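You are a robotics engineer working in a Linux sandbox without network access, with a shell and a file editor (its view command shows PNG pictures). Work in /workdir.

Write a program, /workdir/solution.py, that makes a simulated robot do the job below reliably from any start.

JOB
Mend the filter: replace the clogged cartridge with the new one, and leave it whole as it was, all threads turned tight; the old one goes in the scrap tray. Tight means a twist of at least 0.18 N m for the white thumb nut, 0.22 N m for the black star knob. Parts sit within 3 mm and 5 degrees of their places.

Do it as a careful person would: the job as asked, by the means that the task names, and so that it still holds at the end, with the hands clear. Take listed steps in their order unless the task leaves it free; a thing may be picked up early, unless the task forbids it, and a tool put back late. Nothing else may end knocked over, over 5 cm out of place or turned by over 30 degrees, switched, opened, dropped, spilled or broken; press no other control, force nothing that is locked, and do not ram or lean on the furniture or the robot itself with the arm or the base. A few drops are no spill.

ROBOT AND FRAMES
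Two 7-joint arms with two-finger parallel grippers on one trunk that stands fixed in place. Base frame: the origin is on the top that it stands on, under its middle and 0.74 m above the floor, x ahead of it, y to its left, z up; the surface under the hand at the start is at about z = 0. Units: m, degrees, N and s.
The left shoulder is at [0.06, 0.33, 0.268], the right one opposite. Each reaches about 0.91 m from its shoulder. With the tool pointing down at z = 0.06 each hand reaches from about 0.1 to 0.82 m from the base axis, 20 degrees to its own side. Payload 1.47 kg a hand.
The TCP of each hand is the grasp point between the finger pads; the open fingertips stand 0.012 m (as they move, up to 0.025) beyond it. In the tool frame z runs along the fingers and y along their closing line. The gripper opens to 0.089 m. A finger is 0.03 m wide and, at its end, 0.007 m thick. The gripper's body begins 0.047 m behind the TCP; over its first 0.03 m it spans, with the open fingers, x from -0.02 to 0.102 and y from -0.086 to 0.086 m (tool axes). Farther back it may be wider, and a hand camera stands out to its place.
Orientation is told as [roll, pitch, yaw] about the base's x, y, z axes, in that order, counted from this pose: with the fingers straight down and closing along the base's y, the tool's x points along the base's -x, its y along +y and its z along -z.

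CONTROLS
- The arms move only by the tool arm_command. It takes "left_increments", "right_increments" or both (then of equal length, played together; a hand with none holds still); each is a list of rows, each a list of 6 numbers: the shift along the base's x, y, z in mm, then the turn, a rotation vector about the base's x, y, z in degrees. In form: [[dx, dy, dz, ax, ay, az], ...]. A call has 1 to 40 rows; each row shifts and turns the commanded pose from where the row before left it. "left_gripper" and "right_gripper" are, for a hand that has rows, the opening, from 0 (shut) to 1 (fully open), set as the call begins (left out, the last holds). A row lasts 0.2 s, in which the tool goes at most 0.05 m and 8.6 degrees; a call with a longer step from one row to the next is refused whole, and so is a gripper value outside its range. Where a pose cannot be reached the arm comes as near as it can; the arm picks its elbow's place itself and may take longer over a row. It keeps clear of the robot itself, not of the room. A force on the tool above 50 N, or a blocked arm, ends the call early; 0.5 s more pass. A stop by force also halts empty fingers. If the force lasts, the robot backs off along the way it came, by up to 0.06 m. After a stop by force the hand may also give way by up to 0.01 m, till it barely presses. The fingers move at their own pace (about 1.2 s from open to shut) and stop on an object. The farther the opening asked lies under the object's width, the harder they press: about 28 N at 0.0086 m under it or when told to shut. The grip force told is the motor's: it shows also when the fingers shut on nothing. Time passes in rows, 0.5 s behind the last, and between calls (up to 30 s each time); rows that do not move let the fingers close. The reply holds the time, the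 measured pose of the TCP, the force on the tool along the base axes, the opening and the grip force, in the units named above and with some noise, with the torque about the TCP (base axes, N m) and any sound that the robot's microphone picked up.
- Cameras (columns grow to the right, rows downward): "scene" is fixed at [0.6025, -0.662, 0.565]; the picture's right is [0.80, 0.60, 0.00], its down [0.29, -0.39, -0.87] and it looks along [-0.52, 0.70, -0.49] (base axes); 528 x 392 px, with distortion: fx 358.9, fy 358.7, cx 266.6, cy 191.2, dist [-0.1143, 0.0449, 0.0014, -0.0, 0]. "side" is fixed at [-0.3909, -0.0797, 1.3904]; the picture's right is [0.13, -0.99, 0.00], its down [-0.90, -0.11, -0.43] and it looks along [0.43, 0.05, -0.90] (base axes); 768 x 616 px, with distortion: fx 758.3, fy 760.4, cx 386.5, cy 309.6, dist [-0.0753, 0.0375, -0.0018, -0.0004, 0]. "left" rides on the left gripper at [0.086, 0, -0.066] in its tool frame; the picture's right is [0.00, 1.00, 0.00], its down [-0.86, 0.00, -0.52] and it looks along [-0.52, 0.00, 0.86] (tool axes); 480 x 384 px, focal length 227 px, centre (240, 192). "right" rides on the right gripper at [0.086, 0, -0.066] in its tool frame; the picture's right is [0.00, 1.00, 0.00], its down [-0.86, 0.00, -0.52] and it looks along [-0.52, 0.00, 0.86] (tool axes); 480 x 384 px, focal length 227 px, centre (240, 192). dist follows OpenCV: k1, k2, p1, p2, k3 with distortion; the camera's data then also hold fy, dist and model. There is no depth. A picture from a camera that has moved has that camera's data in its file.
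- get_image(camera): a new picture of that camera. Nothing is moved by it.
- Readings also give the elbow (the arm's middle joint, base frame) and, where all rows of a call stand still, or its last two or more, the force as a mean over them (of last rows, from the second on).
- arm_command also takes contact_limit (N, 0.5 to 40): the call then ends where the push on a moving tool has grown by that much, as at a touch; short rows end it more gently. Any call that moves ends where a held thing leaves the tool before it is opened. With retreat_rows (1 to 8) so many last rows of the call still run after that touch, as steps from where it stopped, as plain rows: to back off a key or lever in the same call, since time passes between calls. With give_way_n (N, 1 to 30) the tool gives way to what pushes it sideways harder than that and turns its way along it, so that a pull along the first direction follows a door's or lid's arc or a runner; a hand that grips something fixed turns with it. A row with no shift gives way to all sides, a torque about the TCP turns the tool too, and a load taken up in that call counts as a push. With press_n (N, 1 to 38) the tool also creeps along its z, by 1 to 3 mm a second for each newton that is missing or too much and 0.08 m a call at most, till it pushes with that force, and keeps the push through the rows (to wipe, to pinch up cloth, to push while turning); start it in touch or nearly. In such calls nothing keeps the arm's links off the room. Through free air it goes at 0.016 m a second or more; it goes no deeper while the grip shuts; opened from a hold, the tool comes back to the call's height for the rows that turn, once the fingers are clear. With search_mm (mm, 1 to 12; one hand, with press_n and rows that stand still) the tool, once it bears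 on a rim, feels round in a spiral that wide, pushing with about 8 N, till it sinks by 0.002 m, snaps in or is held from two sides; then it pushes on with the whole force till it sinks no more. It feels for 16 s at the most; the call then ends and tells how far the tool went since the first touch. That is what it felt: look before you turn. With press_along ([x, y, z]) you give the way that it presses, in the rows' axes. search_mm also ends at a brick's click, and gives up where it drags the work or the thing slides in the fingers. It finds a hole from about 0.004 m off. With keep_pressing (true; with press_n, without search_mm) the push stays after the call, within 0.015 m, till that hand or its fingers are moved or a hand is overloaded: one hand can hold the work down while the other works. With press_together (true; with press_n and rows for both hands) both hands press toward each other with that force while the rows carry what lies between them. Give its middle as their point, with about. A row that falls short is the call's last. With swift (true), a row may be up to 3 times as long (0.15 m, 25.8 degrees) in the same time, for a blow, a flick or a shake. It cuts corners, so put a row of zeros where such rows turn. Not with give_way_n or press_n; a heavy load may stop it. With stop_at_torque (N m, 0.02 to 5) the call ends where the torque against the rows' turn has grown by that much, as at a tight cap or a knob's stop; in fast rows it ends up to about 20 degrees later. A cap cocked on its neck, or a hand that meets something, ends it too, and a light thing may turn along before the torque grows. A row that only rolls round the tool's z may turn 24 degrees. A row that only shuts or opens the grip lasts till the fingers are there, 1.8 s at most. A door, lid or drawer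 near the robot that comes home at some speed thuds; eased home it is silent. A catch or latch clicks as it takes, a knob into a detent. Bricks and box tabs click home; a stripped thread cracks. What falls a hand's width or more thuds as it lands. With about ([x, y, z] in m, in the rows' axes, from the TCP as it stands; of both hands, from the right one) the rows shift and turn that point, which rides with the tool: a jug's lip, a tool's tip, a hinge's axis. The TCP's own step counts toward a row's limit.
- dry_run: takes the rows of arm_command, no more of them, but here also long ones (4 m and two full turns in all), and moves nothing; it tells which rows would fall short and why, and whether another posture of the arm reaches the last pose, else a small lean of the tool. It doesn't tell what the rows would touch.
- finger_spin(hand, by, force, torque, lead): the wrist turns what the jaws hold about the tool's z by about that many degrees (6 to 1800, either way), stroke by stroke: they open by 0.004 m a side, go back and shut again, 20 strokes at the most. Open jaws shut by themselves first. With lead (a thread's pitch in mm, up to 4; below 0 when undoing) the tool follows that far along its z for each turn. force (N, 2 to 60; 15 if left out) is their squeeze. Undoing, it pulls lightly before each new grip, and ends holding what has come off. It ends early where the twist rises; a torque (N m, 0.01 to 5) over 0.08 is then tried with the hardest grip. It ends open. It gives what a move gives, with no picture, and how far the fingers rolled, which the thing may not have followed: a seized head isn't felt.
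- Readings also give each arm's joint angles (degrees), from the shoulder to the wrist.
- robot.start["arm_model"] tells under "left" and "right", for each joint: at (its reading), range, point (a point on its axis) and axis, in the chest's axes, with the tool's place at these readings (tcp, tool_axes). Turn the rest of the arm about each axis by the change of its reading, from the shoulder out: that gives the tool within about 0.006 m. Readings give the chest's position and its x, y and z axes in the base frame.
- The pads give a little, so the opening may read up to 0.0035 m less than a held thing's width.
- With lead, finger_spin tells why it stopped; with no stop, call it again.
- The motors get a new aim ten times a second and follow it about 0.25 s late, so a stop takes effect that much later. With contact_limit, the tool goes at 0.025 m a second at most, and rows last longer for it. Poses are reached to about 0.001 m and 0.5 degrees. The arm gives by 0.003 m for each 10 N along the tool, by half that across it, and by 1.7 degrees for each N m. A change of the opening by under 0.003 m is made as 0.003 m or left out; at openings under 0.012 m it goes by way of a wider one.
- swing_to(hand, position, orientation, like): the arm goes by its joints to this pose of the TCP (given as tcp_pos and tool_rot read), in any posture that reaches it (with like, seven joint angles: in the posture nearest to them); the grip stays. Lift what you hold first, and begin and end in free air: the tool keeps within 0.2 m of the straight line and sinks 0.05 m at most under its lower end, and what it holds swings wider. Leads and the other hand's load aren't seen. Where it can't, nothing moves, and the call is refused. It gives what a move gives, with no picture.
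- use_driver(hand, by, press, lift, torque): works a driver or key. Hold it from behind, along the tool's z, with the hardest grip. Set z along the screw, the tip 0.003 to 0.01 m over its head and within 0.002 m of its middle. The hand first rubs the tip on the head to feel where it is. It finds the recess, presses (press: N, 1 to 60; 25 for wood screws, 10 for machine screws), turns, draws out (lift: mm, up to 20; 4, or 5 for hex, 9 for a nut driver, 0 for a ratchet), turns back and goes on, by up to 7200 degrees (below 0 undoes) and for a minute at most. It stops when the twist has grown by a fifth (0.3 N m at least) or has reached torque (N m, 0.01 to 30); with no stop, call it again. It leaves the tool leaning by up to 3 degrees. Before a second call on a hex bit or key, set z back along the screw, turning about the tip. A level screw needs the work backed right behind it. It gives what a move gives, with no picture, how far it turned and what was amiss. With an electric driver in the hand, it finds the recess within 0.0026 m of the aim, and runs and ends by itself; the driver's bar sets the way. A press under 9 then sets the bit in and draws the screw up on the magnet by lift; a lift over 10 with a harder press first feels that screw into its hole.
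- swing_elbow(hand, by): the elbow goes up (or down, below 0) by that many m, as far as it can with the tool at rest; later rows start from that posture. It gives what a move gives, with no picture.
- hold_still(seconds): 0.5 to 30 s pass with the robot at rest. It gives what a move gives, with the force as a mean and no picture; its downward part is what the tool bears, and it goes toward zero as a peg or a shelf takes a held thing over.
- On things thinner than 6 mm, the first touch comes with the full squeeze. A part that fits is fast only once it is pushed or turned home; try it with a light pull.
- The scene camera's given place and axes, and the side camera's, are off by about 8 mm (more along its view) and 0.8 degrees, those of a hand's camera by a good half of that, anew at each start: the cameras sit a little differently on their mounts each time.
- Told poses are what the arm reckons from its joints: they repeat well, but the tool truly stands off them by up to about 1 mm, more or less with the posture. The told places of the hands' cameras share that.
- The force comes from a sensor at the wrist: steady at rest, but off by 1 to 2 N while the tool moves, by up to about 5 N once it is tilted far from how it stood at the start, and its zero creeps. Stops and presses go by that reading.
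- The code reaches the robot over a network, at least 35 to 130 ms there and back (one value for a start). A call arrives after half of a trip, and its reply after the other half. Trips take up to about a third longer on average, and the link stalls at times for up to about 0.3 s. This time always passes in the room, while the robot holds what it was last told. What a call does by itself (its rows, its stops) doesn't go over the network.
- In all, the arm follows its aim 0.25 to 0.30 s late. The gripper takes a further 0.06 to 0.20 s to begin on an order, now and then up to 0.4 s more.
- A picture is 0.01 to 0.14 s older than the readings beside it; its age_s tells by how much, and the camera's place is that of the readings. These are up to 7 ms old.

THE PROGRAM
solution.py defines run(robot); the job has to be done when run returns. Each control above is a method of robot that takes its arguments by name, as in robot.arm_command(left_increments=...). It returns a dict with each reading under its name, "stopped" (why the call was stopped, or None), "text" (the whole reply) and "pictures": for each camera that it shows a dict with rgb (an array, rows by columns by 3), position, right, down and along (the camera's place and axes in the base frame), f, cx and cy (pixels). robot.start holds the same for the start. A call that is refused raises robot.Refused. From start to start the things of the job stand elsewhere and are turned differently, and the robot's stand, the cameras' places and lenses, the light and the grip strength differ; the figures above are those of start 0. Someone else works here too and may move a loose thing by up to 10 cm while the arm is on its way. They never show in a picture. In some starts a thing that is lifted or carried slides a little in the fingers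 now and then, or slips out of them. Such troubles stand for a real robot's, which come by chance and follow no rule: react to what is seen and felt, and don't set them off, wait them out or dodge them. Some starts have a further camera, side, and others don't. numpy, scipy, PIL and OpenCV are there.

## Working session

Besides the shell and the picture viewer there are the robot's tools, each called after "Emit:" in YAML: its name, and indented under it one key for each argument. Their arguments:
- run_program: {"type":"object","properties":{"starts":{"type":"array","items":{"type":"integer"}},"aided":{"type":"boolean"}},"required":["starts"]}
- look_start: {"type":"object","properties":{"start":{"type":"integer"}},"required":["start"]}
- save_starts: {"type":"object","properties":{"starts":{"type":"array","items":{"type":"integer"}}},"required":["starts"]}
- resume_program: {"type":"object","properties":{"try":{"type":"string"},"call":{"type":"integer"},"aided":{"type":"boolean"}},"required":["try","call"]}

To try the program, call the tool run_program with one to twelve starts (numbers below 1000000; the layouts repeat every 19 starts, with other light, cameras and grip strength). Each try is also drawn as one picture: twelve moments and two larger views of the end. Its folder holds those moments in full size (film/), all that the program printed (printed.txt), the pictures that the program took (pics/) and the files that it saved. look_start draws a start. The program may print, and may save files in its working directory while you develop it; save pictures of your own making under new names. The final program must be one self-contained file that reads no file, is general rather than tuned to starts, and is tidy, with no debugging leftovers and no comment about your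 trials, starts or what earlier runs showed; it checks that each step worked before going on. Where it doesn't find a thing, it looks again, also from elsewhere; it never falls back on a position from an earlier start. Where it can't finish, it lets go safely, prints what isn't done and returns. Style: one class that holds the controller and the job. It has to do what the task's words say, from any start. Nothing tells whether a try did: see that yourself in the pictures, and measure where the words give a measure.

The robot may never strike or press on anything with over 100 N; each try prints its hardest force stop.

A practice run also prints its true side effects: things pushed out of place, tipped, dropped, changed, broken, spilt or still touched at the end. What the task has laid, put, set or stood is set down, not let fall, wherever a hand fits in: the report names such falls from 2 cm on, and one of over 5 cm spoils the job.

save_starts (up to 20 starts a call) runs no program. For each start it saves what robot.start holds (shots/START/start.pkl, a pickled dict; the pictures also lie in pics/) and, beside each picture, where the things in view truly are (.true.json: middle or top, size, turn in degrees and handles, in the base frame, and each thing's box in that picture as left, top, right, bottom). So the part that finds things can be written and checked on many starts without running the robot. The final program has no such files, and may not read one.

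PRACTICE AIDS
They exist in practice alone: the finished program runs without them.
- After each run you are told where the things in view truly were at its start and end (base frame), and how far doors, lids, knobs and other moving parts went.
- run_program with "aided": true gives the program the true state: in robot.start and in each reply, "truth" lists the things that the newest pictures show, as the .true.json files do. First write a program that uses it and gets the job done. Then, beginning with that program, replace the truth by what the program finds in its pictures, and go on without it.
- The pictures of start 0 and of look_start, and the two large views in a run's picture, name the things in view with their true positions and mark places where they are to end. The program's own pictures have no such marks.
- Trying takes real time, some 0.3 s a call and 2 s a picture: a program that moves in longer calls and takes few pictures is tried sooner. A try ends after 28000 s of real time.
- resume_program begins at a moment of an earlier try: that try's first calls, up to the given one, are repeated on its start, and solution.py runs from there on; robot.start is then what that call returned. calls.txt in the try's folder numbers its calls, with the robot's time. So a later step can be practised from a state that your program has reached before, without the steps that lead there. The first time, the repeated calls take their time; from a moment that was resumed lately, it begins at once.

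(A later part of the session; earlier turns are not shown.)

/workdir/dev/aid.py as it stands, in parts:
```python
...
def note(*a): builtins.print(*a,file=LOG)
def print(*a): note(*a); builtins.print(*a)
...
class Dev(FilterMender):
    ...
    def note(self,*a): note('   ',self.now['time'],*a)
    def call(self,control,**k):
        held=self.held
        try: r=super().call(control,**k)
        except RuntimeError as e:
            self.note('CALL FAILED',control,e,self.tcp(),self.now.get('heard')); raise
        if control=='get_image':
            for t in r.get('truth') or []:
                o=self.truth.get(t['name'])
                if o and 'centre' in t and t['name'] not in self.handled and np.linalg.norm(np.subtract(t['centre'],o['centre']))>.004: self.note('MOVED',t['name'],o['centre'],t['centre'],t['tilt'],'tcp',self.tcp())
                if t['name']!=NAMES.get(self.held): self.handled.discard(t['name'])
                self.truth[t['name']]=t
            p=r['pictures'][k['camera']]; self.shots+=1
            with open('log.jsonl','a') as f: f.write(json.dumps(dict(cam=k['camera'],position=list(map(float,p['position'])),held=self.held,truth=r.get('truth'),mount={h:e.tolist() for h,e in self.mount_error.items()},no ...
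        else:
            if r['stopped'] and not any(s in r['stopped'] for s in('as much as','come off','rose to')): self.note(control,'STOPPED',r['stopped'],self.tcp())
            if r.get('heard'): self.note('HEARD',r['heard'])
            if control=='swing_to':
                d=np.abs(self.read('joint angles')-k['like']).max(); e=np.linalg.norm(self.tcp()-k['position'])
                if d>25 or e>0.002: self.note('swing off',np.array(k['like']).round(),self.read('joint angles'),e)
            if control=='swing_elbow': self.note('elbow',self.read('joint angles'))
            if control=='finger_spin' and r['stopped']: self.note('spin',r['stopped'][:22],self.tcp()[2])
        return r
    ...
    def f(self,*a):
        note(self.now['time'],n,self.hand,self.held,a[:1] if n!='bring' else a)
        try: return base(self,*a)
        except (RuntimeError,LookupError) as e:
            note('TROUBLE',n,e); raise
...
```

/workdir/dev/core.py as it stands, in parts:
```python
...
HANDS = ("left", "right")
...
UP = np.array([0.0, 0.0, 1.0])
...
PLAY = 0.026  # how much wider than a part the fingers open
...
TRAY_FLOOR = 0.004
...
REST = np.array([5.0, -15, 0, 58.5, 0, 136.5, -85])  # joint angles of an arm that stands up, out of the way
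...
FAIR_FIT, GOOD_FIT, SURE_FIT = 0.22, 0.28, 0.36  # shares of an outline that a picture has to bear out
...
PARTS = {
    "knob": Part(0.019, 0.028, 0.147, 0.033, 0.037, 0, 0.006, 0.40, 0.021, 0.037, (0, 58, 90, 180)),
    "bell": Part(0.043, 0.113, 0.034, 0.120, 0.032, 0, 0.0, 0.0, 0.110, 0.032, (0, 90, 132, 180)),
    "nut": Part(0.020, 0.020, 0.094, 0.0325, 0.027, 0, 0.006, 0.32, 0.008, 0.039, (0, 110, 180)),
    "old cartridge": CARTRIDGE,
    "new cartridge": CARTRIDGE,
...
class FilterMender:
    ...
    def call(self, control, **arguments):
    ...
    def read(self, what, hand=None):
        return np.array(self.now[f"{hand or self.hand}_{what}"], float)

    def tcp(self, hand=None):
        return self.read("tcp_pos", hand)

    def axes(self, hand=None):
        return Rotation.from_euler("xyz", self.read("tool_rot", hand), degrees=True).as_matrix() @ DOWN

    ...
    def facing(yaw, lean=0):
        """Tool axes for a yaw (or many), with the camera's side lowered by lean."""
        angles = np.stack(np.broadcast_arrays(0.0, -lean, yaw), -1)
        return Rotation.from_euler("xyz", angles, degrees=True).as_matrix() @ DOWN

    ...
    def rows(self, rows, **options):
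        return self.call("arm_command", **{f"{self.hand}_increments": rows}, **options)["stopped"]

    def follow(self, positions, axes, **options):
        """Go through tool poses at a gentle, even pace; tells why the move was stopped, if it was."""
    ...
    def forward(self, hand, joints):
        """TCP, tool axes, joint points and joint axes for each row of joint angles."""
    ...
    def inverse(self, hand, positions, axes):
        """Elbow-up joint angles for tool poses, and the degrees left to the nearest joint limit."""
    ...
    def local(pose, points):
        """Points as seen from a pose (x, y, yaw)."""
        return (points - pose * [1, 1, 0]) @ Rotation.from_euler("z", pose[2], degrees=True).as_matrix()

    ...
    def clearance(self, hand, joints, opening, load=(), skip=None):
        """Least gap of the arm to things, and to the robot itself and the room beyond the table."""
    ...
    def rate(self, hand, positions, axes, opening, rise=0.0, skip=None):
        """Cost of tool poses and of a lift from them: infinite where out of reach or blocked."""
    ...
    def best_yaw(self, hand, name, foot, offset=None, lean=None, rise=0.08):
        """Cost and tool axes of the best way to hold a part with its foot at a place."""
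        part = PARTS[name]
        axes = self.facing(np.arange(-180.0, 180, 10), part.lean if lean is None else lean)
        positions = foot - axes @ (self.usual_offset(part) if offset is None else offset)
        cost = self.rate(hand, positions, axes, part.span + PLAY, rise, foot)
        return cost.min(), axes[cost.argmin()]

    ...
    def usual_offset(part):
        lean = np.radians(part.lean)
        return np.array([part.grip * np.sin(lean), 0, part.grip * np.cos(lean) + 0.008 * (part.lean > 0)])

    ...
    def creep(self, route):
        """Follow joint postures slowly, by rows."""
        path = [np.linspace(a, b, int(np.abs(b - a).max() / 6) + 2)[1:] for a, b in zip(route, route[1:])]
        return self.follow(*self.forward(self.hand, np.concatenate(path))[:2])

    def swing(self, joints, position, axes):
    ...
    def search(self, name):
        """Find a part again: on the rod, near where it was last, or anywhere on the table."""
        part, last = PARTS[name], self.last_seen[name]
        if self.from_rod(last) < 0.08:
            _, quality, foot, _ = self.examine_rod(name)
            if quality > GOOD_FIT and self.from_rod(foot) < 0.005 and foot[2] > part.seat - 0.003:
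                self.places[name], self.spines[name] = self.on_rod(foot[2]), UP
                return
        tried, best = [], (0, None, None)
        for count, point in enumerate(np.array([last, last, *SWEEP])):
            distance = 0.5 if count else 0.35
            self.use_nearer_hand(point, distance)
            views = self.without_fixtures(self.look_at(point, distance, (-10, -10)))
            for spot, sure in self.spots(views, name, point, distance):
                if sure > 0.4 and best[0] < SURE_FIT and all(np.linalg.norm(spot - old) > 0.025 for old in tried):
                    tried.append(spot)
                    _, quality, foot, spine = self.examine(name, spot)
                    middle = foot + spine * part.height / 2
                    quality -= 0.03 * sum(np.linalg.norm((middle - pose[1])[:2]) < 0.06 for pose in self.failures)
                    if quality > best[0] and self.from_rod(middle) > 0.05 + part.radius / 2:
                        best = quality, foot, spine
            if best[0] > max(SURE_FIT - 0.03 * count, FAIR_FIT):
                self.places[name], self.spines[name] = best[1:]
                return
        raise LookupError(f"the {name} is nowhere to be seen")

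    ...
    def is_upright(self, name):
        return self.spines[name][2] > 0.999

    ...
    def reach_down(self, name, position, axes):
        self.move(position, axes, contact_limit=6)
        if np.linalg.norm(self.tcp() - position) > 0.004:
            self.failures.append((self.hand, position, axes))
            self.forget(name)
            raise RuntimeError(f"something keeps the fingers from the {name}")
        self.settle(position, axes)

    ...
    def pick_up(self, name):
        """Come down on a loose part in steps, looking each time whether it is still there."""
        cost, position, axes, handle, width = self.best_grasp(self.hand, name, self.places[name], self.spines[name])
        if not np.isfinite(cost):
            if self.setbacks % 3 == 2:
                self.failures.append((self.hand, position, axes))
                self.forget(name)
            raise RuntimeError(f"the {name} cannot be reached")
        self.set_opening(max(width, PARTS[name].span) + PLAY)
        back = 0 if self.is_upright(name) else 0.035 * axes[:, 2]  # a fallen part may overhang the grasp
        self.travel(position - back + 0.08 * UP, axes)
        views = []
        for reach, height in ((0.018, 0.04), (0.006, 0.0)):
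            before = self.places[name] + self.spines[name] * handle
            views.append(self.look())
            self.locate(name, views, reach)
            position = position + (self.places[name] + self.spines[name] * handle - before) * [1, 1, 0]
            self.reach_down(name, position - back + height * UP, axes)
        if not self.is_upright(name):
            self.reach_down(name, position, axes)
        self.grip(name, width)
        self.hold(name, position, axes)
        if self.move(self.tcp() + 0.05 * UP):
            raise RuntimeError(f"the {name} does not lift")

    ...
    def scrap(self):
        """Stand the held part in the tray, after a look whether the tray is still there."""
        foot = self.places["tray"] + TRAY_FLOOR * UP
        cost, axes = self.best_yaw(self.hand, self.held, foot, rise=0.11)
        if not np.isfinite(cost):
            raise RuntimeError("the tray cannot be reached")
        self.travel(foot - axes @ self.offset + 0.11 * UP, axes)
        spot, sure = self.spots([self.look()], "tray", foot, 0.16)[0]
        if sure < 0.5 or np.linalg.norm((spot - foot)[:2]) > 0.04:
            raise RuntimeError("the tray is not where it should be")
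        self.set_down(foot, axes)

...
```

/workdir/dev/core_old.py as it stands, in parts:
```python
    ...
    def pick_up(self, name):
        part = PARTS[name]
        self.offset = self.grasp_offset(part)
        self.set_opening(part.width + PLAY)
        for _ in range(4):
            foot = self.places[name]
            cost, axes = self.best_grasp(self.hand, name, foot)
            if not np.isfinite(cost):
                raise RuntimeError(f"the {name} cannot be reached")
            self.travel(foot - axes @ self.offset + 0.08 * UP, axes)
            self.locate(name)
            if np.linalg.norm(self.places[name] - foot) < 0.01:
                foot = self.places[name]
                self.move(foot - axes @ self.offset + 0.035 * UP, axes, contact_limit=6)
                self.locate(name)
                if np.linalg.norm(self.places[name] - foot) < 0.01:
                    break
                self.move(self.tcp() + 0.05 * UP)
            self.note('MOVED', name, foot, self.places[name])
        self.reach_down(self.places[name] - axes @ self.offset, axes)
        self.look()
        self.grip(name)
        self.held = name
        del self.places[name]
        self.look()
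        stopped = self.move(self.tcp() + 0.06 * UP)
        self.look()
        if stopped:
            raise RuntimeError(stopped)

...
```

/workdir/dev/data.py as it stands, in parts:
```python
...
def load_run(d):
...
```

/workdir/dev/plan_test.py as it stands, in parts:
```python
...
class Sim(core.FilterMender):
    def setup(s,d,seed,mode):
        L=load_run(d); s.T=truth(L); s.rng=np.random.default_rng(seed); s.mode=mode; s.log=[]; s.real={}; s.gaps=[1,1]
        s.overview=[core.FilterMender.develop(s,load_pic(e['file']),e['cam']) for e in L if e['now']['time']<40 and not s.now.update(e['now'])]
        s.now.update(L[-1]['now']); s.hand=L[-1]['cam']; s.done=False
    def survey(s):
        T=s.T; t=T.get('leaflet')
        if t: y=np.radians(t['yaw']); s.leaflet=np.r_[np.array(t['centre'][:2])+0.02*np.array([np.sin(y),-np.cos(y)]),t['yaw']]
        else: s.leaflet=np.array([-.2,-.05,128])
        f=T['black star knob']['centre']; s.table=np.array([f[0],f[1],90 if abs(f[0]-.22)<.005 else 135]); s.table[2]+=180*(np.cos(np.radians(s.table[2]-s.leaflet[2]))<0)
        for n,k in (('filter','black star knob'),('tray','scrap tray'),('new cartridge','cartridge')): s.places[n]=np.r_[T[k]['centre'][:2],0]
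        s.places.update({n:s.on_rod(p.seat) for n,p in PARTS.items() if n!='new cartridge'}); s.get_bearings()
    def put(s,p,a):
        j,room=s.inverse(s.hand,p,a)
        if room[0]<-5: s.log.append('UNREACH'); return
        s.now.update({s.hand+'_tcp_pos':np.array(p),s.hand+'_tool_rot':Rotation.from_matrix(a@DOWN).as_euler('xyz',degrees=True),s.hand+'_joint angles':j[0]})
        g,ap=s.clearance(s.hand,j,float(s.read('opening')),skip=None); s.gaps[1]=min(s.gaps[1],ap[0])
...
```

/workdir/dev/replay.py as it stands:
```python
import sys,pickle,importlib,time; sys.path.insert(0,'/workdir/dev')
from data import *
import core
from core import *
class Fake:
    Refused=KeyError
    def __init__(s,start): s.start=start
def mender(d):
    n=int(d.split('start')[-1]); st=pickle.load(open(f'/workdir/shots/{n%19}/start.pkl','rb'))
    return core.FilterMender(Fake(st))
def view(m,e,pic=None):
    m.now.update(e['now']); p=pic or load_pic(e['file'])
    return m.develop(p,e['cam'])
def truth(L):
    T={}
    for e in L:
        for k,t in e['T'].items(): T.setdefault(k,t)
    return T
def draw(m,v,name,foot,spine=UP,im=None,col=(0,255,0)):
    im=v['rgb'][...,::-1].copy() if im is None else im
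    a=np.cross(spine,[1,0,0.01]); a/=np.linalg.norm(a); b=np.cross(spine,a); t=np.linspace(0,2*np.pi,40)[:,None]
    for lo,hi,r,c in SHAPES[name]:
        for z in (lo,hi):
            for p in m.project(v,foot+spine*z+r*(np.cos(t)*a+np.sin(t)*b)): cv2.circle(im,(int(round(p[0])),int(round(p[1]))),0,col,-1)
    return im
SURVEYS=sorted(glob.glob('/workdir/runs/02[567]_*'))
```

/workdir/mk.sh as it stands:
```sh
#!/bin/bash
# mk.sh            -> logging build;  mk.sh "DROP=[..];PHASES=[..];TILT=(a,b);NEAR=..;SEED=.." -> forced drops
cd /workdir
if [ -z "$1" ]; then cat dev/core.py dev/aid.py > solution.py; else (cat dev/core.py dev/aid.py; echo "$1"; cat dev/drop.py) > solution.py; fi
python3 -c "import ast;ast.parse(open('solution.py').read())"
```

View /workdir/runs/037_start9/film.png

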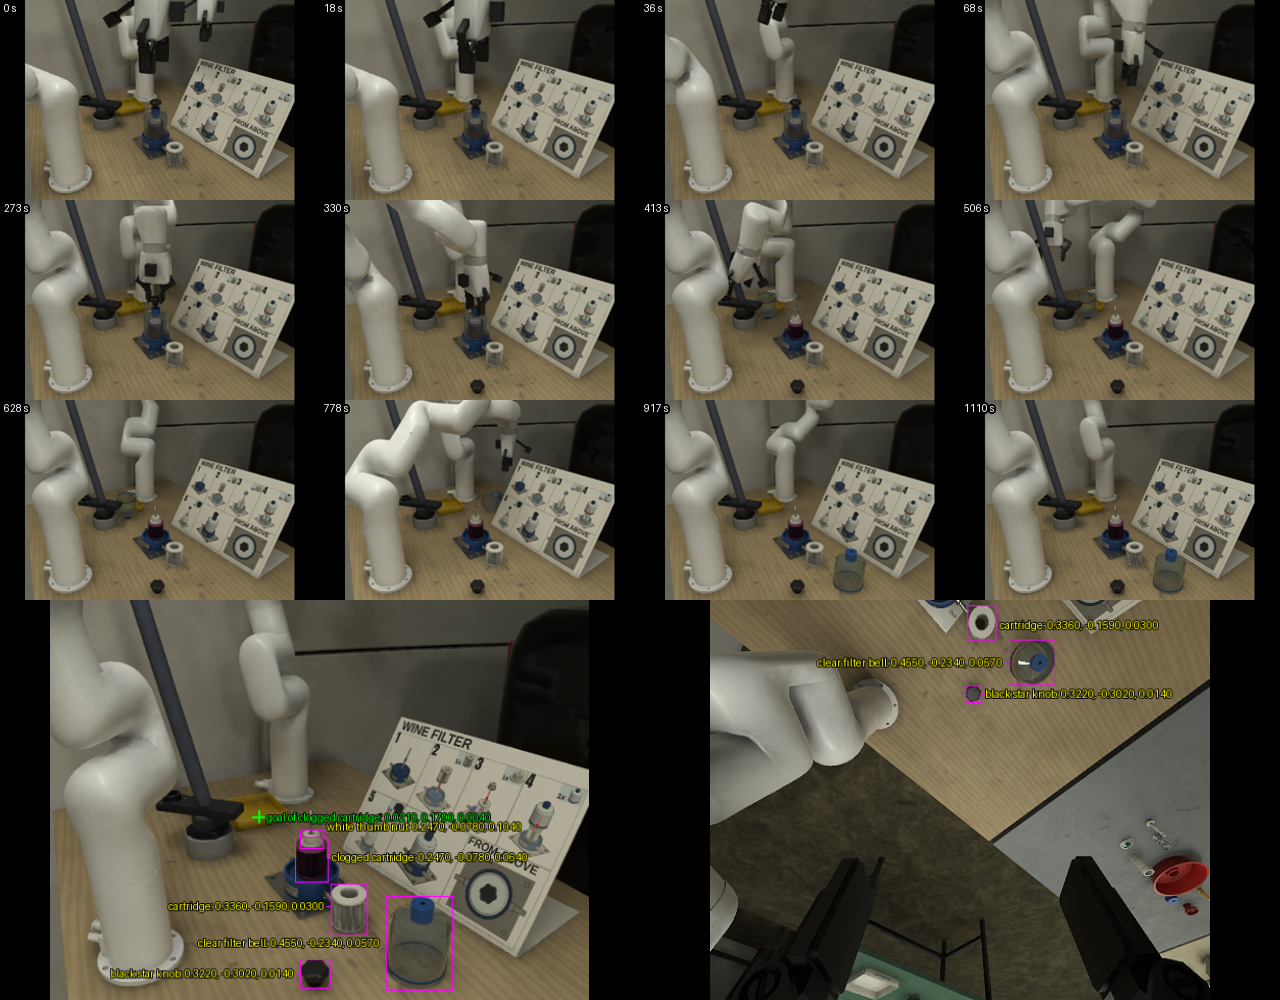

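```bash
cd /workdir/dev && python3 - <<'E'
from replay import *
import json,re
np.set_printoptions(precision=3,suppress=True,linewidth=170)
m=mender('x_start9'); M=m.robot.start['arm_model']['left']
for k in('at','point','axis','tcp'): print(k,np.array(M[k]))
T=np.array([0.247,-0.078,315.0])
for j in ([40.3,-33.3,-28.8,157.4,28.7,78.5,-80.8],[11.6,-34.8,-12.5,160.4,37.4,87.5,-126.2]):
    t,a,P,A=m.forward('left',j); P=P[0];A=A[0]; loc=lambda p:m.local(T,p); R=lambda v:m.local(T*[0,0,1],v)
    e=P[3]; f=P[4]+A[4]*((e-P[4])@A[4]); print('elbow',loc(e),'axis4',R(A[3]),'tube start',loc(f),'axis5',R(A[4]),'off',np.linalg.norm(e-f))
E
grep -h "blocked" /workdir/runs/0[23]*/notes.txt | grep -v TROUBLE | cut -c1-210 | sed 's/; the commanded pose is now the measured one//; s/ \+/ /g'; grep -l blocked /workdir/runs/0[23]*/notes.txt
```

```text
at [  41.36  -11.49   -2.49  104.91   -0.5    86.59 -141.02]
point [[0.06  0.33  0.   ]
 [0.06  0.33  0.   ]
 [0.016 0.369 0.287]
 [0.056 0.336 0.298]
 [0.326 0.119 0.354]
 [0.326 0.119 0.354]
 [0.385 0.071 0.258]]
axis [[ 0.     0.    -1.   ]
 [ 0.661  0.75   0.   ]
 [ 0.149 -0.132 -0.98 ]
 [ 0.628  0.778 -0.009]
 [-0.776  0.628  0.06 ]
 [ 0.629  0.778  0.   ]
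 [ 0.    -0.     1.   ]]
tcp [0.385 0.071 0.108]
elbow [-0.545  0.171  0.538] axis4 [-0.473  0.84  -0.264] tube start [-0.512  0.209  0.597] axis5 [-0.771 -0.249  0.587] off 0.07752302802923614
elbow [-0.531  0.097  0.538] axis4 [-0.686  0.717 -0.123] tube start [-0.504  0.134  0.6  ] axis5 [-0.633 -0.505  0.587] off 0.07752302802923632
 283.3 swing_to STOPPED stopped (left hand): the arm was blocked (forearm on something outside) [0.2796 0.1883 0.1983]
 289.9 swing_to STOPPED stopped (left hand): the arm was blocked (forearm on something outside) [0.2564 0.1467 0.2087]
 298.8 swing_to STOPPED stopped (left hand): the arm was blocked (forearm on something outside) [0.2608 0.1614 0.2154]
 305.1 swing_to STOPPED stopped (left hand): the arm was blocked (upper arm on something outside) [0.232 0.1214 0.2223]
 313.2 swing_to STOPPED stopped (left hand): the arm was blocked (upper arm on something outside) [0.2349 0.1369 0.2277]
 778.5 swing_to STOPPED stopped (left hand): the arm was blocked [0.0482 0.1436 0.2118]
 793.4 swing_to STOPPED stopped (left hand): the arm was blocked [0.0582 0.1133 0.3977]
 806.8 swing_to STOPPED stopped (left hand): the arm was blocked (upper arm on something outside) [0.1152 0.1445 0.4853]
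 821.4 swing_to STOPPED stopped (left hand): the arm was blocked (upper arm on something outside) [0.1146 0.1449 0.4864]
 831.8 swing_to STOPPED stopped (left hand): the arm was blocked (upper arm on something outside) [0.0139 0.1436 0.2315]
 841.2 swing_to STOPPED stopped (left hand): the arm was blocked (upper arm on something outside) [0.13 0.0827 0.4295]
 854.0 swing_to STOPPED stopped (left hand): the arm was blocked (upper arm on something outside) [0.1252 0.0794 0.4247]
 911.0 swing_to STOPPED stopped (left hand): the arm was blocked (upper arm on something outside) [0.0832 0.1724 0.2225]
 914.0 swing_to STOPPED stopped (left hand): the arm was blocked (upper arm on something outside) [0.0878 0.1527 0.2573]
 915.5 swing_to STOPPED stopped (left hand): the arm was blocked [0.0947 0.1265 0.3116]
Stopped: the old cartridge could not be brought to the tray: the arm did not get there: stopped (left hand): the arm was blocked. Not done: old cartridge to the tray,
 917.2 swing_to STOPPED stopped (left hand): the arm was blocked (upper arm on something outside) [0.096 0.1258 0.3145]
The arm is not back at rest: the arm did not get there: stopped (left hand): the arm was blocked (upper arm on something outside)
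 306.0 swing_to STOPPED stopped (left hand): the arm was blocked [0.2589 0.1962 0.2427]
 338.6 arm_command STOPPED stopped in row 1 (left hand): the arm was blocked (forearm on something outside) [0.2884 0.1815 0.1048]
 3.2 swing_to STOPPED stopped (left hand): the arm was blocked (forearm on something outside) [0.2721 0.1366 0.4488]
Stopped: the arm did not get there: stopped (left hand): the arm was blocked (forearm on something outside). Not done: knob to the table, bell to the table, nut to th
 4.1 swing_to STOPPED stopped (left hand): the arm was blocked (forearm on something outside) [0.2731 0.1163 0.4393]
Stopped: the arm did not get there: stopped (left hand): the arm was blocked (forearm on something outside). Not done: knob to the table, bell to the table, nut to th
 4.4 swing_to STOPPED stopped (left hand): the arm was blocked (forearm on something outside) [0.2675 0.128 0.45 ]
Stopped: the arm did not get there: stopped (left hand): the arm was blocked (forearm on something outside). Not done: knob to the table, bell to the table, nut to th
 3.9 swing_to STOPPED stopped (left hand): the arm was blocked (forearm on something outside) [0.2821 0.1195 0.4374]
Stopped: the arm did not get there: stopped (left hand): the arm was blocked (forearm on something outside). Not done: knob to the table, bell to the table, nut to th
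 407.4 arm_command STOPPED stopped in row 7 (left hand): the arm was blocked (forearm on something outside) [0.2132 0.1708 0.2115]
 1815.3 arm_command STOPPED stopped in row 1 (left hand): the arm was blocked (forearm on something outside) [ 0.3616 -0.2256 0.075 ]
 729.4 arm_command STOPPED stopped in row 23 (left hand): the arm was blocked (forearm on something outside) [0.2127 0.1507 0.2006]
/workdir/runs/032_start13/notes.txt
/workdir/runs/032_start9/notes.txt
/workdir/runs/033_start28/notes.txt
/workdir/runs/033_start29/notes.txt
/workdir/runs/033_start32/notes.txt
/workdir/runs/033_start35/notes.txt
/workdir/runs/036_start16/notes.txt
/workdir/runs/037_start9/notes.txt
```

```bash
cd /workdir/dev && cat > t_wall.py <<'E'
from replay import *
import json,re
np.set_printoptions(precision=3,suppress=True,linewidth=170)
def gap(m,T,h,J):
    t,a,P,A=m.forward(h,J); e=m.local(T,P[:,3]); ax=m.local(T*[0,0,1],A[:,3])[:,0]*np.sign(e[:,0])
    return .625-np.abs(e[:,0])-np.abs(ax)*.095-.04*np.sqrt(1-ax**2)
if __name__=='__main__':
  for d in sorted(glob.glob('/workdir/runs/'+sys.argv[1])):
    n=int(d.split('start')[-1])%19
    if n not in (4,9,10,13,16,0,6,8): continue
    L=[json.loads(l) for l in open(d+'/log.jsonl')]; m=mender(d); T={4:[.177,-.064,135.],8:[.22,.02,90.]}.get(n,[.247,-.078,135.] if n>8 else [.22,-.03,90.]); T=np.array(T)
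    o=[]
    for h in HANDS:
        J=np.array([e['now'][h+'_joint angles'] for e in L]); g=gap(m,T,h,J); k=g.argmin(); o.append(f"{h} {g[k]:.3f} t{L[k]['now']['time']} {J[k].round()}")
    print(d[-7:],n,*o)
E
python3 t_wall.py '03[45]_*'
```

```text
start28 9 left 0.000 t646.0 [ 68. -34.  14. 157.  17.  88.  12.] right 0.338 t0.0 [  80.  -45.  -52.  113.  -34.   97. -147.]
start29 10 left 0.018 t638.8 [ 72. -30.  14. 154.  13.  87.   7.] right 0.404 t581.4 [ 75. -33. -19. 147. -11.  65. -28.]
start32 13 left 0.014 t619.1 [ 75. -31.  12. 156.  13.  88.   9.] right 0.409 t303.8 [ 73. -32. -18. 146. -10.  65. -29.]
start35 16 left 0.019 t661.5 [ 75. -30.  12. 155.  13.  87.   9.] right 0.381 t0.0 [  63.  -56.  -34.  128.  -28.  102. -143.]
start38 0 left 0.022 t0.0 [  66.  -40.  -26.  121.  -16.   96. -136.] right 0.161 t36.2 [  39.  -30.   -1.  107.   13.  118. -138.]
start44 6 left 0.045 t0.0 [  85.  -32.  -44.  102.  -22.  102. -140.] right 0.161 t37.0 [  38.  -30.   -1.  107.   13.  118. -138.]
start46 8 left 0.050 t0.0 [  65.  -47.  -24.  122.  -18.  102. -136.] right 0.112 t35.1 [  38.  -30.   -1.  107.   13.  118. -138.]
start47 9 left 0.013 t662.2 [ 70. -30.  16. 155.  14.  88.   7.] right 0.292 t0.0 [  85.  -69.  -37.  126.  -38.  114. -128.]
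start48 10 left 0.016 t625.6 [ 72. -30.  15. 154.  14.  87.   8.] right 0.405 t570.3 [ 74. -33. -18. 147. -11.  65. -28.]
start51 13 left 0.021 t650.7 [ 74. -29.  12. 154.  13.  87.   9.] right 0.391 t0.0 [  67.  -34.  -47.  111.  -24.   94. -156.]
```

```bash
cd /workdir/dev && cat > t_scrap.py <<'E'
from plan_test import *
from t_wall import gap
import json
np.set_printoptions(precision=3,suppress=True,linewidth=170)
d='/workdir/runs/034_start28'
m=Sim(mender(d).robot); m.setup(d,0,0); m.get_bearings=lambda:1; m.survey(); m.now.update({h+'_joint angles':REST for h in HANDS}); m.hand='left'
for k in('knob','bell','nut','old cartridge'): m.places.pop(k)
T=np.array([.247,-.078,135.])
for e in load_run(d):
    if 625<e['now']['time']<670:
        m2=mender(d); m2.now.update(e['now']); j=m2.read('joint angles'); p=m2.inverse('left',m2.tcp(),m2.axes())[0]; print(e['now']['time'],e['held'],m2.tcp(),m2.read('tool_rot'),j,gap(m,T,'left',j),'planned',p[0].round(),gap(m,T,'left',p))
foot=m.places['tray']+TRAY_FLOOR*UP; part=PARTS['old cartridge']; yaws=np.arange(-180.,180,10); axes=m.facing(yaws,33); pos=foot-axes@m.usual_offset(part)
for h in HANDS:
  c=m.rate(h,pos,axes,part.span+PLAY,.11,foot)
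  for i,y in enumerate(yaws):
    J,room=m.inverse(h,pos[i]+np.outer([0,.07,.14],UP),[axes[i]]*3); g,ap=m.clearance(h,J,.08,skip=foot)
    if room.min()>0 and g.min()>-.02 and ap.min()>-.03: print(h,y,round(c[i],1),'room',room.min().round(),'things',g.min().round(3),'apart',ap.min().round(3),'wall',gap(m,T,h,J),J[2].round())
E
python3 t_scrap.py
```

```text
639.2 old cartridge [ 0.253 -0.075  0.239] [   0.3  -33.  -170.2] [ 47.4   7.    2.9 109.2  28.2  82.5  51.7] [0.243] planned [ 50.   7.   0. 109.  29.  83.  51.] [0.244]
646.0 old cartridge [0.029 0.174 0.166] [ -0.2 -32.9 120.3] [ 68.2 -34.2  13.7 157.4  17.   88.5  12.3] [0.] planned [ 83. -33.   0. 158.  12.  87.  19.] [0.022]
646.0 old cartridge [0.029 0.174 0.166] [ -0.2 -32.9 120.3] [ 68.2 -34.2  13.7 157.4  17.   88.5  12.3] [0.] planned [ 83. -33.   0. 158.  12.  87.  19.] [0.022]
646.0 old cartridge [0.029 0.174 0.166] [ -0.2 -32.9 120.3] [ 68.2 -34.2  13.7 157.4  17.   88.5  12.3] [0.] planned [ 83. -33.   0. 158.  12.  87.  19.] [0.022]
649.2 old cartridge [0.028 0.174 0.1  ] [ -0.1 -32.9 119.8] [ 68.1 -24.8  16.7 163.1  19.   73.4  10.4] [0.037] planned [ 84. -24.   0. 164.  13.  72.  16.] [0.058]
654.9 None [0.028 0.176 0.135] [ -0.1 -32.8 119.8] [ 67.4 -31.1  16.  160.7  18.3  82.   10.8] [0.011] planned [ 83. -30.   0. 161.  12.  80.  18.] [0.034]
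664.6 None [ 0.34  -0.162  0.131] [ -0.2 -33.3 179.9] [48.7 41.8  2.  74.8 23.6 86.5 43.9] [0.39] planned [50. 42.  0. 75. 25. 87. 43.] [0.39]
669.6 None [ 0.341 -0.159  0.09 ] [  -0.2  -32.7 -179.6] [48.8 43.5  1.9 78.6 23.6 80.8 42.2] [0.395] planned [50. 44.  0. 79. 25. 81. 42.] [0.395]
left -20.0 inf room 0.0 things -0.006 apart -0.019 wall [0.116 0.136 0.149] [147. -58.   0. 167. -26.  92. -49.]
left -10.0 inf room 4.0 things 0.01 apart -0.01 wall [0.11  0.121 0.131] [142. -52.   0. 164. -24.  91. -43.]
left 0.0 inf room 8.0 things 0.024 apart 0.001 wall [0.106 0.111 0.117] [138. -47.   0. 161. -21.  91. -37.]
left 10.0 10.3 room 11.0 things 0.016 apart 0.012 wall [0.101 0.101 0.104] [134. -42.   0. 159. -19.  91. -32.]
left 20.0 inf room 13.0 things -0.01 apart 0.024 wall [0.099 0.092 0.091] [129. -39.   0. 157. -16.  91. -27.]
left 100.0 inf room 19.0 things -0.01 apart 0.042 wall [0.105 0.061 0.035] [ 92. -31.   0. 151.   7.  92.  10.]
left 110.0 5.4 room 18.0 things 0.013 apart 0.031 wall [0.103 0.055 0.027] [ 87. -32.   0. 152.   9.  92.  15.]
left 120.0 6.2 room 16.0 things 0.026 apart 0.017 wall [0.1   0.047 0.017] [ 83. -35.   0. 154.  12.  92.  20.]
left 130.0 inf room 14.0 things 0.042 apart 0.001 wall [0.094 0.036 0.005] [ 78. -37.   0. 155.  15.  91.  25.]
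left 140.0 inf room 12.0 things 0.042 apart -0.018 wall [ 0.085  0.023 -0.009] [ 74. -41.   0. 158.  18.  91.  30.]
right 150.0 inf room 21.0 things -0.008 apart -0.029 wall [0.479 0.51  0.516] [ 84.   1.   0. 128.  44.  46.  84.]
```

```bash
cd /workdir && python3 - <<'E'
s=open('dev/core.py').read()
def rep(a,b):
    global s
    assert s.count(a)==1,(s.count(a),a); s=s.replace(a,b)
rep('''        """Follow joint postures slowly, by rows."""
        path = [np.linspace(a, b, int(np.abs(b - a).max() / 6) + 2)[1:] for a, b in zip(route, route[1:])]
        return self.follow(*self.forward(self.hand, np.concatenate(path))[:2])
''','''        """Follow joint postures slowly, by rows, and bring the elbow back up where it strays from them."""
        for a, b in zip(route, route[1:]):
            positions, axes, points, _ = self.forward(self.hand, np.linspace(a, b, int(np.abs(b - a).max() / 6) + 2))
            stopped = self.follow(positions[1:], axes[1:])
            if stopped:
                return stopped
            if np.linalg.norm(self.read("elbow") - points[-1, 3]) > 0.02:
                self.call("swing_elbow", hand=self.hand, by=0.2)
        return None
''')
rep('''        cost, axes = self.best_yaw(self.hand, self.held, foot, rise=0.11)
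''','''        cost, axes = self.best_yaw(self.hand, self.held, foot)
''')
rep('self.offset + 0.11 * UP, axes)','self.offset + 0.08 * UP, axes)')
rep('''        tried, best = [], (0, None, None)
''','''        tried, best, needed = [], (0, None, None), 0.4
''')
rep('if sure > 0.4 and best[0] < SURE_FIT','if sure > needed and best[0] < SURE_FIT')
rep('''                        best = quality, foot, spine
''','''                        best, needed = (quality, foot, spine), max(0.4, 0.8 * sure * (quality > GOOD_FIT))
''')
rep('''        back = 0 if self.is_upright(name) else 0.035 * axes[:, 2]  # a fallen part may overhang the grasp
''','''        fallen = not self.is_upright(name)
        back = 0.035 * fallen * axes[:, 2]  # a fallen part may overhang the grasp
''')
rep('((0.018, 0.04), (0.006, 0.0)):','((0.018, 0.04), (0.012 if fallen else 0.006, 0.0)):')
rep('''        if not self.is_upright(name):
            self.reach_down(name, position, axes)
''','''        if fallen:
            self.reach_down(name, position, axes)
''')
open('dev/core.py','w').write(s)
s=open('dev/aid.py').read()
rep("self.note('elbow',self.read('joint angles'))","self.note('elbow',self.read('joint angles'),r['stopped'])")
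rep("""            if r.get('heard')""","""            with open('moves.txt','a') as f: f.write(' '.join(map(str,[self.now['time'],HANDS.index(self.hand),*self.read('joint angles')]))+'\\n')
            if r.get('heard')""")
open('dev/aid.py','w').write(s)
s=open('dev/plan_test.py').read()
rep("s.hand+'_joint angles':j[0]})","s.hand+'_joint angles':j[0],s.hand+'_elbow':s.forward(s.hand,j)[2][0,3]})")
open('dev/plan_test.py','w').write(s)
E
awk 'length>120{print FILENAME": "FNR": "length}' dev/core.py; cd dev;  export OMP_NUM_THREADS=1 OPENBLAS_NUM_THREADS=1; python3 plan_test.py 0 0 1 | cut -c1-150; cd ..; ./mk.sh
```

```text
1 0 apart 0.047 23s kno[0.37 0.1 ] bel[0.5 0.07] nut[0.27 0.12] old[0.24 0.3 ]
0 1 apart 0.021 16s kno[ 0.27 -0.23] bel[0.42 0.17] nut[0.3 0.12] old[0.24 0.3 ]
10 2 apart 0.030 33s R kno[0.25 0.2 ] bel[0.2 0.1] nut[ 0.35 -0.35] L old[0.03 0.17] R
2 3 apart 0.032 29s kno[0.3 0.12] bel[0.4 0.2] nut[ 0.3 -0.15] old[0.24 0.3 ]
3 4 apart 0.031 14s kno[0.37 0.1 ] bel[ 0.45 -0. ] nut[ 0.32 -0.18] old[0.24 0.3 ] R
4 5 apart 0.032 12s L kno[ 0.38 -0.09] bel[0.45 0.04] nut[ 0.3 -0.14] old[ 0.4 -0.32]
5 6 apart 0.036 18s kno[0.3 0.12] bel[0.4 0.2] nut[ 0.32 -0.13] old[0.24 0.3 ]
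6 7 apart 0.071 10s kno[0.37 0.1 ] bel[ 0.42 -0.03] nut[0.27 0.12] old[0.24 0.3 ]
7 8 apart 0.026 13s kno[0.35 0.12] bel[0.47 0.12] nut[0.25 0.12] old[0.24 0.3 ]
8 9 apart 0.070 18s kno[0.37 0.15] bel[0.5 0.12] nut[0.37 0.05] old[0.24 0.35]
9 10 apart 0.030 24s kno[ 0.32 -0.3 ] R bel[ 0.47 -0.25] nut[0.17 0.07] L old[0.03 0.17] R
11 11 apart 0.059 15s kno[0.35 0.12] bel[0.45 0.15] nut[0.37 0.02] old[0.24 0.3 ]
12 12 apart 0.077 12s kno[0.37 0.1 ] bel[ 0.45 -0. ] nut[0.27 0.12] old[0.24 0.3 ]
13 13 apart 0.029 17s R kno[0.25 0.12] bel[ 0.4 -0.15] nut[0.32 0.05] L old[0.03 0.17] R
14 14 apart 0.036 9s kno[0.35 0.12] bel[0.15 0.12] nut[0.47 0.12] old[0.24 0.3 ]
15 15 apart 0.035 12s kno[0.37 0.1 ] bel[0.15 0.12] nut[0.27 0.12] old[0.24 0.3 ]
16 16 apart 0.030 29s kno[ 0.32 -0.3 ] R bel[0.17 0.07] nut[ 0.1 -0.08] L old[0.03 0.17] R
17 17 apart 0.024 14s kno[0.37 0.15] bel[0.5 0.1] nut[0.27 0.17] old[0.24 0.35]
18 18 apart 0.020 9s kno[0.37 0.1 ] bel[ 0.47 -0. ] nut[0.27 0.12] old[0.24 0.3 ]
```

Emit:
run_program:
  starts: [54,66,67,70,55,56,57,58,59,60,61,62]
  aided: true

```text
start 54: the program ran to its end; ended at 1130 s after 269 calls; force stops 0; side effects: none; picture: runs/038_start54/film.png
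truly, at the start (base frame, m): cartridge middle [0.371, -0.173, 0.03], turned 163.0 degrees; clear filter bell middle [0.247, -0.078, 0.091], turned -45.0 degrees; white thumb nut middle [0.247, -0.078, 0.104], turned -45.0 degrees; black star knob middle [0.247, -0.078, 0.161], turned -45.0 degrees; clogged cartridge middle [0.247, -0.078, 0.064], turned -45.0 degrees; filter scrap top [0.025, 0.173, 0.004], turned -45.0 degrees; leaflet middle [0.468, 0.04, 0.133], turned -46.0 degrees
truly, at the end (base frame, m): cartridge middle [0.248, -0.078, 0.064], turned 103.0 degrees; clear filter bell middle [0.248, -0.078, 0.091], turned -45.0 degrees; white thumb nut middle [0.247, -0.078, 0.104], turned 19.0 degrees; black star knob middle [0.247, -0.078, 0.161], turned -31.0 degrees; clogged cartridge middle [0.026, 0.177, 0.034], turned -30.0 degrees; filter scrap top [0.025, 0.173, 0.004], turned -45.0 degrees

start 66: the program ran to its end; ended at 1147 s after 257 calls; force stops 0; side effects: none; picture: runs/038_start66/film.png
truly, at the start (base frame, m): cartridge middle [0.336, -0.159, 0.03], turned 90.0 degrees; clear filter bell middle [0.247, -0.078, 0.091], turned -45.0 degrees; white thumb nut middle [0.247, -0.078, 0.104], turned -45.0 degrees; black star knob middle [0.247, -0.078, 0.161], turned -45.0 degrees; clogged cartridge middle [0.247, -0.078, 0.064], turned -45.0 degrees; filter scrap top [0.025, 0.173, 0.004], turned -45.0 degrees; leaflet middle [0.489, 0.025, 0.133], turned -37.0 degrees
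truly, at the end (base frame, m): cartridge middle [0.248, -0.078, 0.064], turned 20.0 degrees; clear filter bell middle [0.248, -0.078, 0.091], turned -45.0 degrees; white thumb nut middle [0.247, -0.078, 0.104], turned 96.0 degrees; black star knob middle [0.247, -0.078, 0.161], turned -34.0 degrees; clogged cartridge middle [0.02, 0.175, 0.034], turned -115.0 degrees; filter scrap top [0.025, 0.173, 0.004], turned -45.0 degrees

start 67: the program ran to its end; ended at 1127 s after 264 calls; force stops 0; side effects: none; picture: runs/038_start67/film.png
truly, at the start (base frame, m): cartridge middle [0.328, -0.203, 0.03], turned 8.0 degrees; clear filter bell middle [0.247, -0.078, 0.091], turned -45.0 degrees; white thumb nut middle [0.247, -0.078, 0.104], turned -45.0 degrees; black star knob middle [0.247, -0.078, 0.161], turned -45.0 degrees; clogged cartridge middle [0.247, -0.078, 0.064], turned -45.0 degrees; filter scrap top [0.025, 0.173, 0.004], turned -45.0 degrees; leaflet middle [0.481, -0.04, 0.133], turned -54.0 degrees
truly, at the end (base frame, m): cartridge middle [0.247, -0.077, 0.064], turned -55.0 degrees; clear filter bell middle [0.247, -0.077, 0.091], turned -47.0 degrees; white thumb nut middle [0.247, -0.078, 0.104], turned 105.0 degrees; black star knob middle [0.247, -0.078, 0.161], turned 88.0 degrees; clogged cartridge middle [0.025, 0.175, 0.034], turned -108.0 degrees; filter scrap top [0.025, 0.173, 0.004], turned -45.0 degrees

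start 70: the program ran to its end; ended at 1109 s after 253 calls; force stops 0; side effects: none; picture: runs/038_start70/film.png
truly, at the start (base frame, m): cartridge middle [0.358, -0.32, 0.03], turned -16.0 degrees; clear filter bell middle [0.247, -0.078, 0.091], turned -45.0 degrees; white thumb nut middle [0.247, -0.078, 0.104], turned -45.0 degrees; black star knob middle [0.247, -0.078, 0.161], turned -45.0 degrees; clogged cartridge middle [0.247, -0.078, 0.064], turned -45.0 degrees; filter scrap top [0.025, 0.173, 0.004], turned -45.0 degrees; leaflet middle [0.565, -0.059, 0.133], turned -61.0 degrees
truly, at the end (base frame, m): cartridge middle [0.248, -0.078, 0.064], turned -127.0 degrees; clear filter bell middle [0.247, -0.078, 0.091], turned -15.0 degrees; white thumb nut middle [0.247, -0.078, 0.104], turned 108.0 degrees; black star knob middle [0.247, -0.078, 0.161], turned -60.0 degrees; clogged cartridge middle [0.026, 0.176, 0.034], turned -45.0 degrees; filter scrap top [0.025, 0.173, 0.004], turned -45.0 degrees

start 55: the program ran to its end; ended at 1089 s after 241 calls; force stops 0; side effects: none; picture: runs/038_start55/film.png
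truly, at the start (base frame, m): cartridge middle [0.138, -0.198, 0.03], turned -174.0 degrees; clear filter bell middle [0.22, 0.02, 0.091], turned -90.0 degrees; white thumb nut middle [0.22, 0.02, 0.104], turned -90.0 degrees; black star knob middle [0.22, 0.02, 0.161], turned -90.0 degrees; clogged cartridge middle [0.22, 0.02, 0.064], turned -90.0 degrees; filter scrap top [0.24, 0.355, 0.004], turned -90.0 degrees; leaflet middle [0.436, -0.232, 0.133], turned -103.0 degrees; scrap tray middle [0.24, 0.355, 0.015], turned -90.0 degrees
truly, at the end (base frame, m): cartridge middle [0.22, 0.02, 0.064], turned 69.0 degrees; clear filter bell middle [0.22, 0.019, 0.091], turned -92.0 degrees; white thumb nut middle [0.22, 0.02, 0.104], turned 60.0 degrees; black star knob middle [0.22, 0.02, 0.161], turned 43.0 degrees; clogged cartridge middle [0.248, 0.358, 0.034], turned -26.0 degrees; filter scrap top [0.24, 0.355, 0.004], turned -90.0 degrees

start 56: the program ran to its end; ended at 1059 s after 243 calls; force stops 0; side effects: none; picture: runs/038_start56/film.png
truly, at the start (base frame, m): cartridge middle [0.137, -0.179, 0.03], turned 76.0 degrees; clear filter bell middle [0.22, -0.03, 0.091], turned -90.0 degrees; white thumb nut middle [0.22, -0.03, 0.104], turned -90.0 degrees; black star knob middle [0.22, -0.03, 0.161], turned -90.0 degrees; clogged cartridge middle [0.22, -0.03, 0.064], turned -90.0 degrees; filter scrap top [0.24, 0.305, 0.004], turned -90.0 degrees; leaflet middle [0.426, -0.335, 0.133], turned -91.0 degrees; scrap tray middle [0.24, 0.305, 0.015], turned -90.0 degrees
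truly, at the end (base frame, m): cartridge middle [0.22, -0.03, 0.064], turned -30.0 degrees; clear filter bell middle [0.219, -0.03, 0.091], turned -89.0 degrees; white thumb nut middle [0.22, -0.03, 0.104], turned -102.0 degrees; black star knob middle [0.22, -0.03, 0.161], turned 63.0 degrees; clogged cartridge middle [0.246, 0.303, 0.034], turned -30.0 degrees; filter scrap top [0.24, 0.305, 0.004], turned -90.0 degrees

start 57: the program ran to its end; ended at 1063 s after 249 calls; force stops 0; side effects: none; picture: runs/038_start57/film.png
truly, at the start (base frame, m): cartridge middle [0.094, -0.097, 0.03], turned -177.0 degrees; clear filter bell middle [0.22, -0.03, 0.091], turned -90.0 degrees; white thumb nut middle [0.22, -0.03, 0.104], turned -90.0 degrees; black star knob middle [0.22, -0.03, 0.161], turned -90.0 degrees; clogged cartridge middle [0.22, -0.03, 0.064], turned -90.0 degrees; filter scrap top [0.24, 0.305, 0.004], turned -90.0 degrees; leaflet middle [0.468, -0.165, 0.133], turned -90.0 degrees; scrap tray middle [0.24, 0.305, 0.015], turned -90.0 degrees
truly, at the end (base frame, m): cartridge middle [0.22, -0.03, 0.064], turned 123.0 degrees; clear filter bell middle [0.22, -0.03, 0.091], turned -88.0 degrees; white thumb nut middle [0.22, -0.03, 0.104], turned 78.0 degrees; black star knob middle [0.22, -0.03, 0.161], turned 60.0 degrees; clogged cartridge middle [0.246, 0.311, 0.034], turned -30.0 degrees; filter scrap top [0.24, 0.305, 0.004], turned -90.0 degrees

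start 58: the program ran to its end; ended at 1118 s after 276 calls; force stops 0; side effects: none; picture: runs/038_start58/film.png
truly, at the start (base frame, m): cartridge middle [0.256, -0.177, 0.03], turned 70.0 degrees; clear filter bell middle [0.22, -0.03, 0.091], turned -90.0 degrees; white thumb nut middle [0.22, -0.03, 0.104], turned -90.0 degrees; black star knob middle [0.22, -0.03, 0.161], turned -90.0 degrees; clogged cartridge middle [0.22, -0.03, 0.064], turned -90.0 degrees; filter scrap top [0.24, 0.305, 0.004], turned -90.0 degrees; leaflet middle [0.481, -0.262, 0.133], turned -86.0 degrees
truly, at the end (base frame, m): cartridge middle [0.219, -0.03, 0.064], turned 40.0 degrees; clear filter bell middle [0.219, -0.03, 0.091], turned -89.0 degrees; white thumb nut middle [0.22, -0.03, 0.104], turned 64.0 degrees; black star knob middle [0.22, -0.03, 0.161], turned 60.0 degrees; clogged cartridge middle [0.25, 0.307, 0.034], turned -70.0 degrees; filter scrap top [0.24, 0.305, 0.004], turned -90.0 degrees

start 59: the program ran to its end; ended at 1125 s after 278 calls; force stops 0; side effects: none; picture: runs/038_start59/film.png
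truly, at the start (base frame, m): cartridge middle [0.238, -0.319, 0.03], turned 156.0 degrees; clear filter bell middle [0.22, -0.03, 0.091], turned -90.0 degrees; white thumb nut middle [0.22, -0.03, 0.104], turned -90.0 degrees; black star knob middle [0.22, -0.03, 0.161], turned -90.0 degrees; clogged cartridge middle [0.22, -0.03, 0.064], turned -90.0 degrees; filter scrap top [0.24, 0.305, 0.004], turned -90.0 degrees; leaflet middle [0.47, -0.115, 0.133], turned -94.0 degrees
truly, at the end (base frame, m): cartridge middle [0.22, -0.03, 0.064], turned -164.0 degrees; clear filter bell middle [0.22, -0.031, 0.091], turned -11.0 degrees; white thumb nut middle [0.22, -0.03, 0.104], turned 63.0 degrees; black star knob middle [0.22, -0.03, 0.161], turned 60.0 degrees; clogged cartridge middle [0.245, 0.308, 0.034], turned -120.0 degrees; filter scrap top [0.24, 0.305, 0.004], turned -90.0 degrees

start 60: the program ran to its end; ended at 1144 s after 254 calls; force stops 0; side effects: none; picture: runs/038_start60/film.png
truly, at the start (base frame, m): cartridge middle [0.182, -0.316, 0.03], turned 140.0 degrees; clear filter bell middle [0.22, -0.03, 0.091], turned -90.0 degrees; white thumb nut middle [0.22, -0.03, 0.104], turned -90.0 degrees; black star knob middle [0.22, -0.03, 0.161], turned -90.0 degrees; clogged cartridge middle [0.22, -0.03, 0.064], turned -90.0 degrees; filter scrap top [0.24, 0.305, 0.004], turned -90.0 degrees; leaflet middle [0.462, -0.34, 0.133], turned -108.0 degrees; scrap tray middle [0.24, 0.305, 0.015], turned -90.0 degrees
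truly, at the end (base frame, m): cartridge middle [0.22, -0.03, 0.064], turned -170.0 degrees; clear filter bell middle [0.22, -0.03, 0.091], turned -43.0 degrees; white thumb nut middle [0.22, -0.03, 0.104], turned -50.0 degrees; black star knob middle [0.22, -0.03, 0.161], turned 89.0 degrees; clogged cartridge middle [0.242, 0.306, 0.034], turned -28.0 degrees; filter scrap top [0.24, 0.305, 0.004], turned -90.0 degrees

start 61: the program ran to its end; ended at 1095 s after 255 calls; force stops 0; side effects: none; picture: runs/038_start61/film.png
truly, at the start (base frame, m): cartridge middle [0.248, 0.069, 0.03], turned 3.0 degrees; clear filter bell middle [0.177, -0.064, 0.091], turned 135.0 degrees; white thumb nut middle [0.177, -0.064, 0.104], turned 135.0 degrees; black star knob middle [0.177, -0.064, 0.161], turned 135.0 degrees; clogged cartridge middle [0.177, -0.064, 0.064], turned 135.0 degrees; filter scrap top [0.4, -0.315, 0.004], turned 135.0 degrees; scrap tray middle [0.4, -0.315, 0.015], turned 135.0 degrees
truly, at the end (base frame, m): cartridge middle [0.177, -0.064, 0.064], turned -57.0 degrees; clear filter bell middle [0.177, -0.064, 0.091], turned 135.0 degrees; white thumb nut middle [0.177, -0.064, 0.104], turned 109.0 degrees; black star knob middle [0.177, -0.064, 0.161], turned -86.0 degrees; clogged cartridge middle [0.399, -0.318, 0.034], turned -125.0 degrees; filter scrap top [0.4, -0.315, 0.004], turned 135.0 degrees

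start 62: the program ran to its end; ended at 1072 s after 249 calls; force stops 0; side effects: none; picture: runs/038_start62/film.png
truly, at the start (base frame, m): cartridge middle [0.215, -0.269, 0.03], turned -119.0 degrees; clear filter bell middle [0.22, -0.03, 0.091], turned -90.0 degrees; white thumb nut middle [0.22, -0.03, 0.104], turned -90.0 degrees; black star knob middle [0.22, -0.03, 0.161], turned -90.0 degrees; clogged cartridge middle [0.22, -0.03, 0.064], turned -90.0 degrees; filter scrap top [0.24, 0.305, 0.004], turned -90.0 degrees; leaflet middle [0.479, -0.108, 0.133], turned -94.0 degrees
truly, at the end (base frame, m): cartridge middle [0.22, -0.03, 0.064], turned 151.0 degrees; clear filter bell middle [0.22, -0.03, 0.091], turned -88.0 degrees; white thumb nut middle [0.22, -0.03, 0.104], turned 80.0 degrees; black star knob middle [0.22, -0.03, 0.161], turned 60.0 degrees; clogged cartridge middle [0.244, 0.308, 0.034], turned -20.0 degrees; filter scrap top [0.24, 0.305, 0.004], turned -90.0 degrees
```

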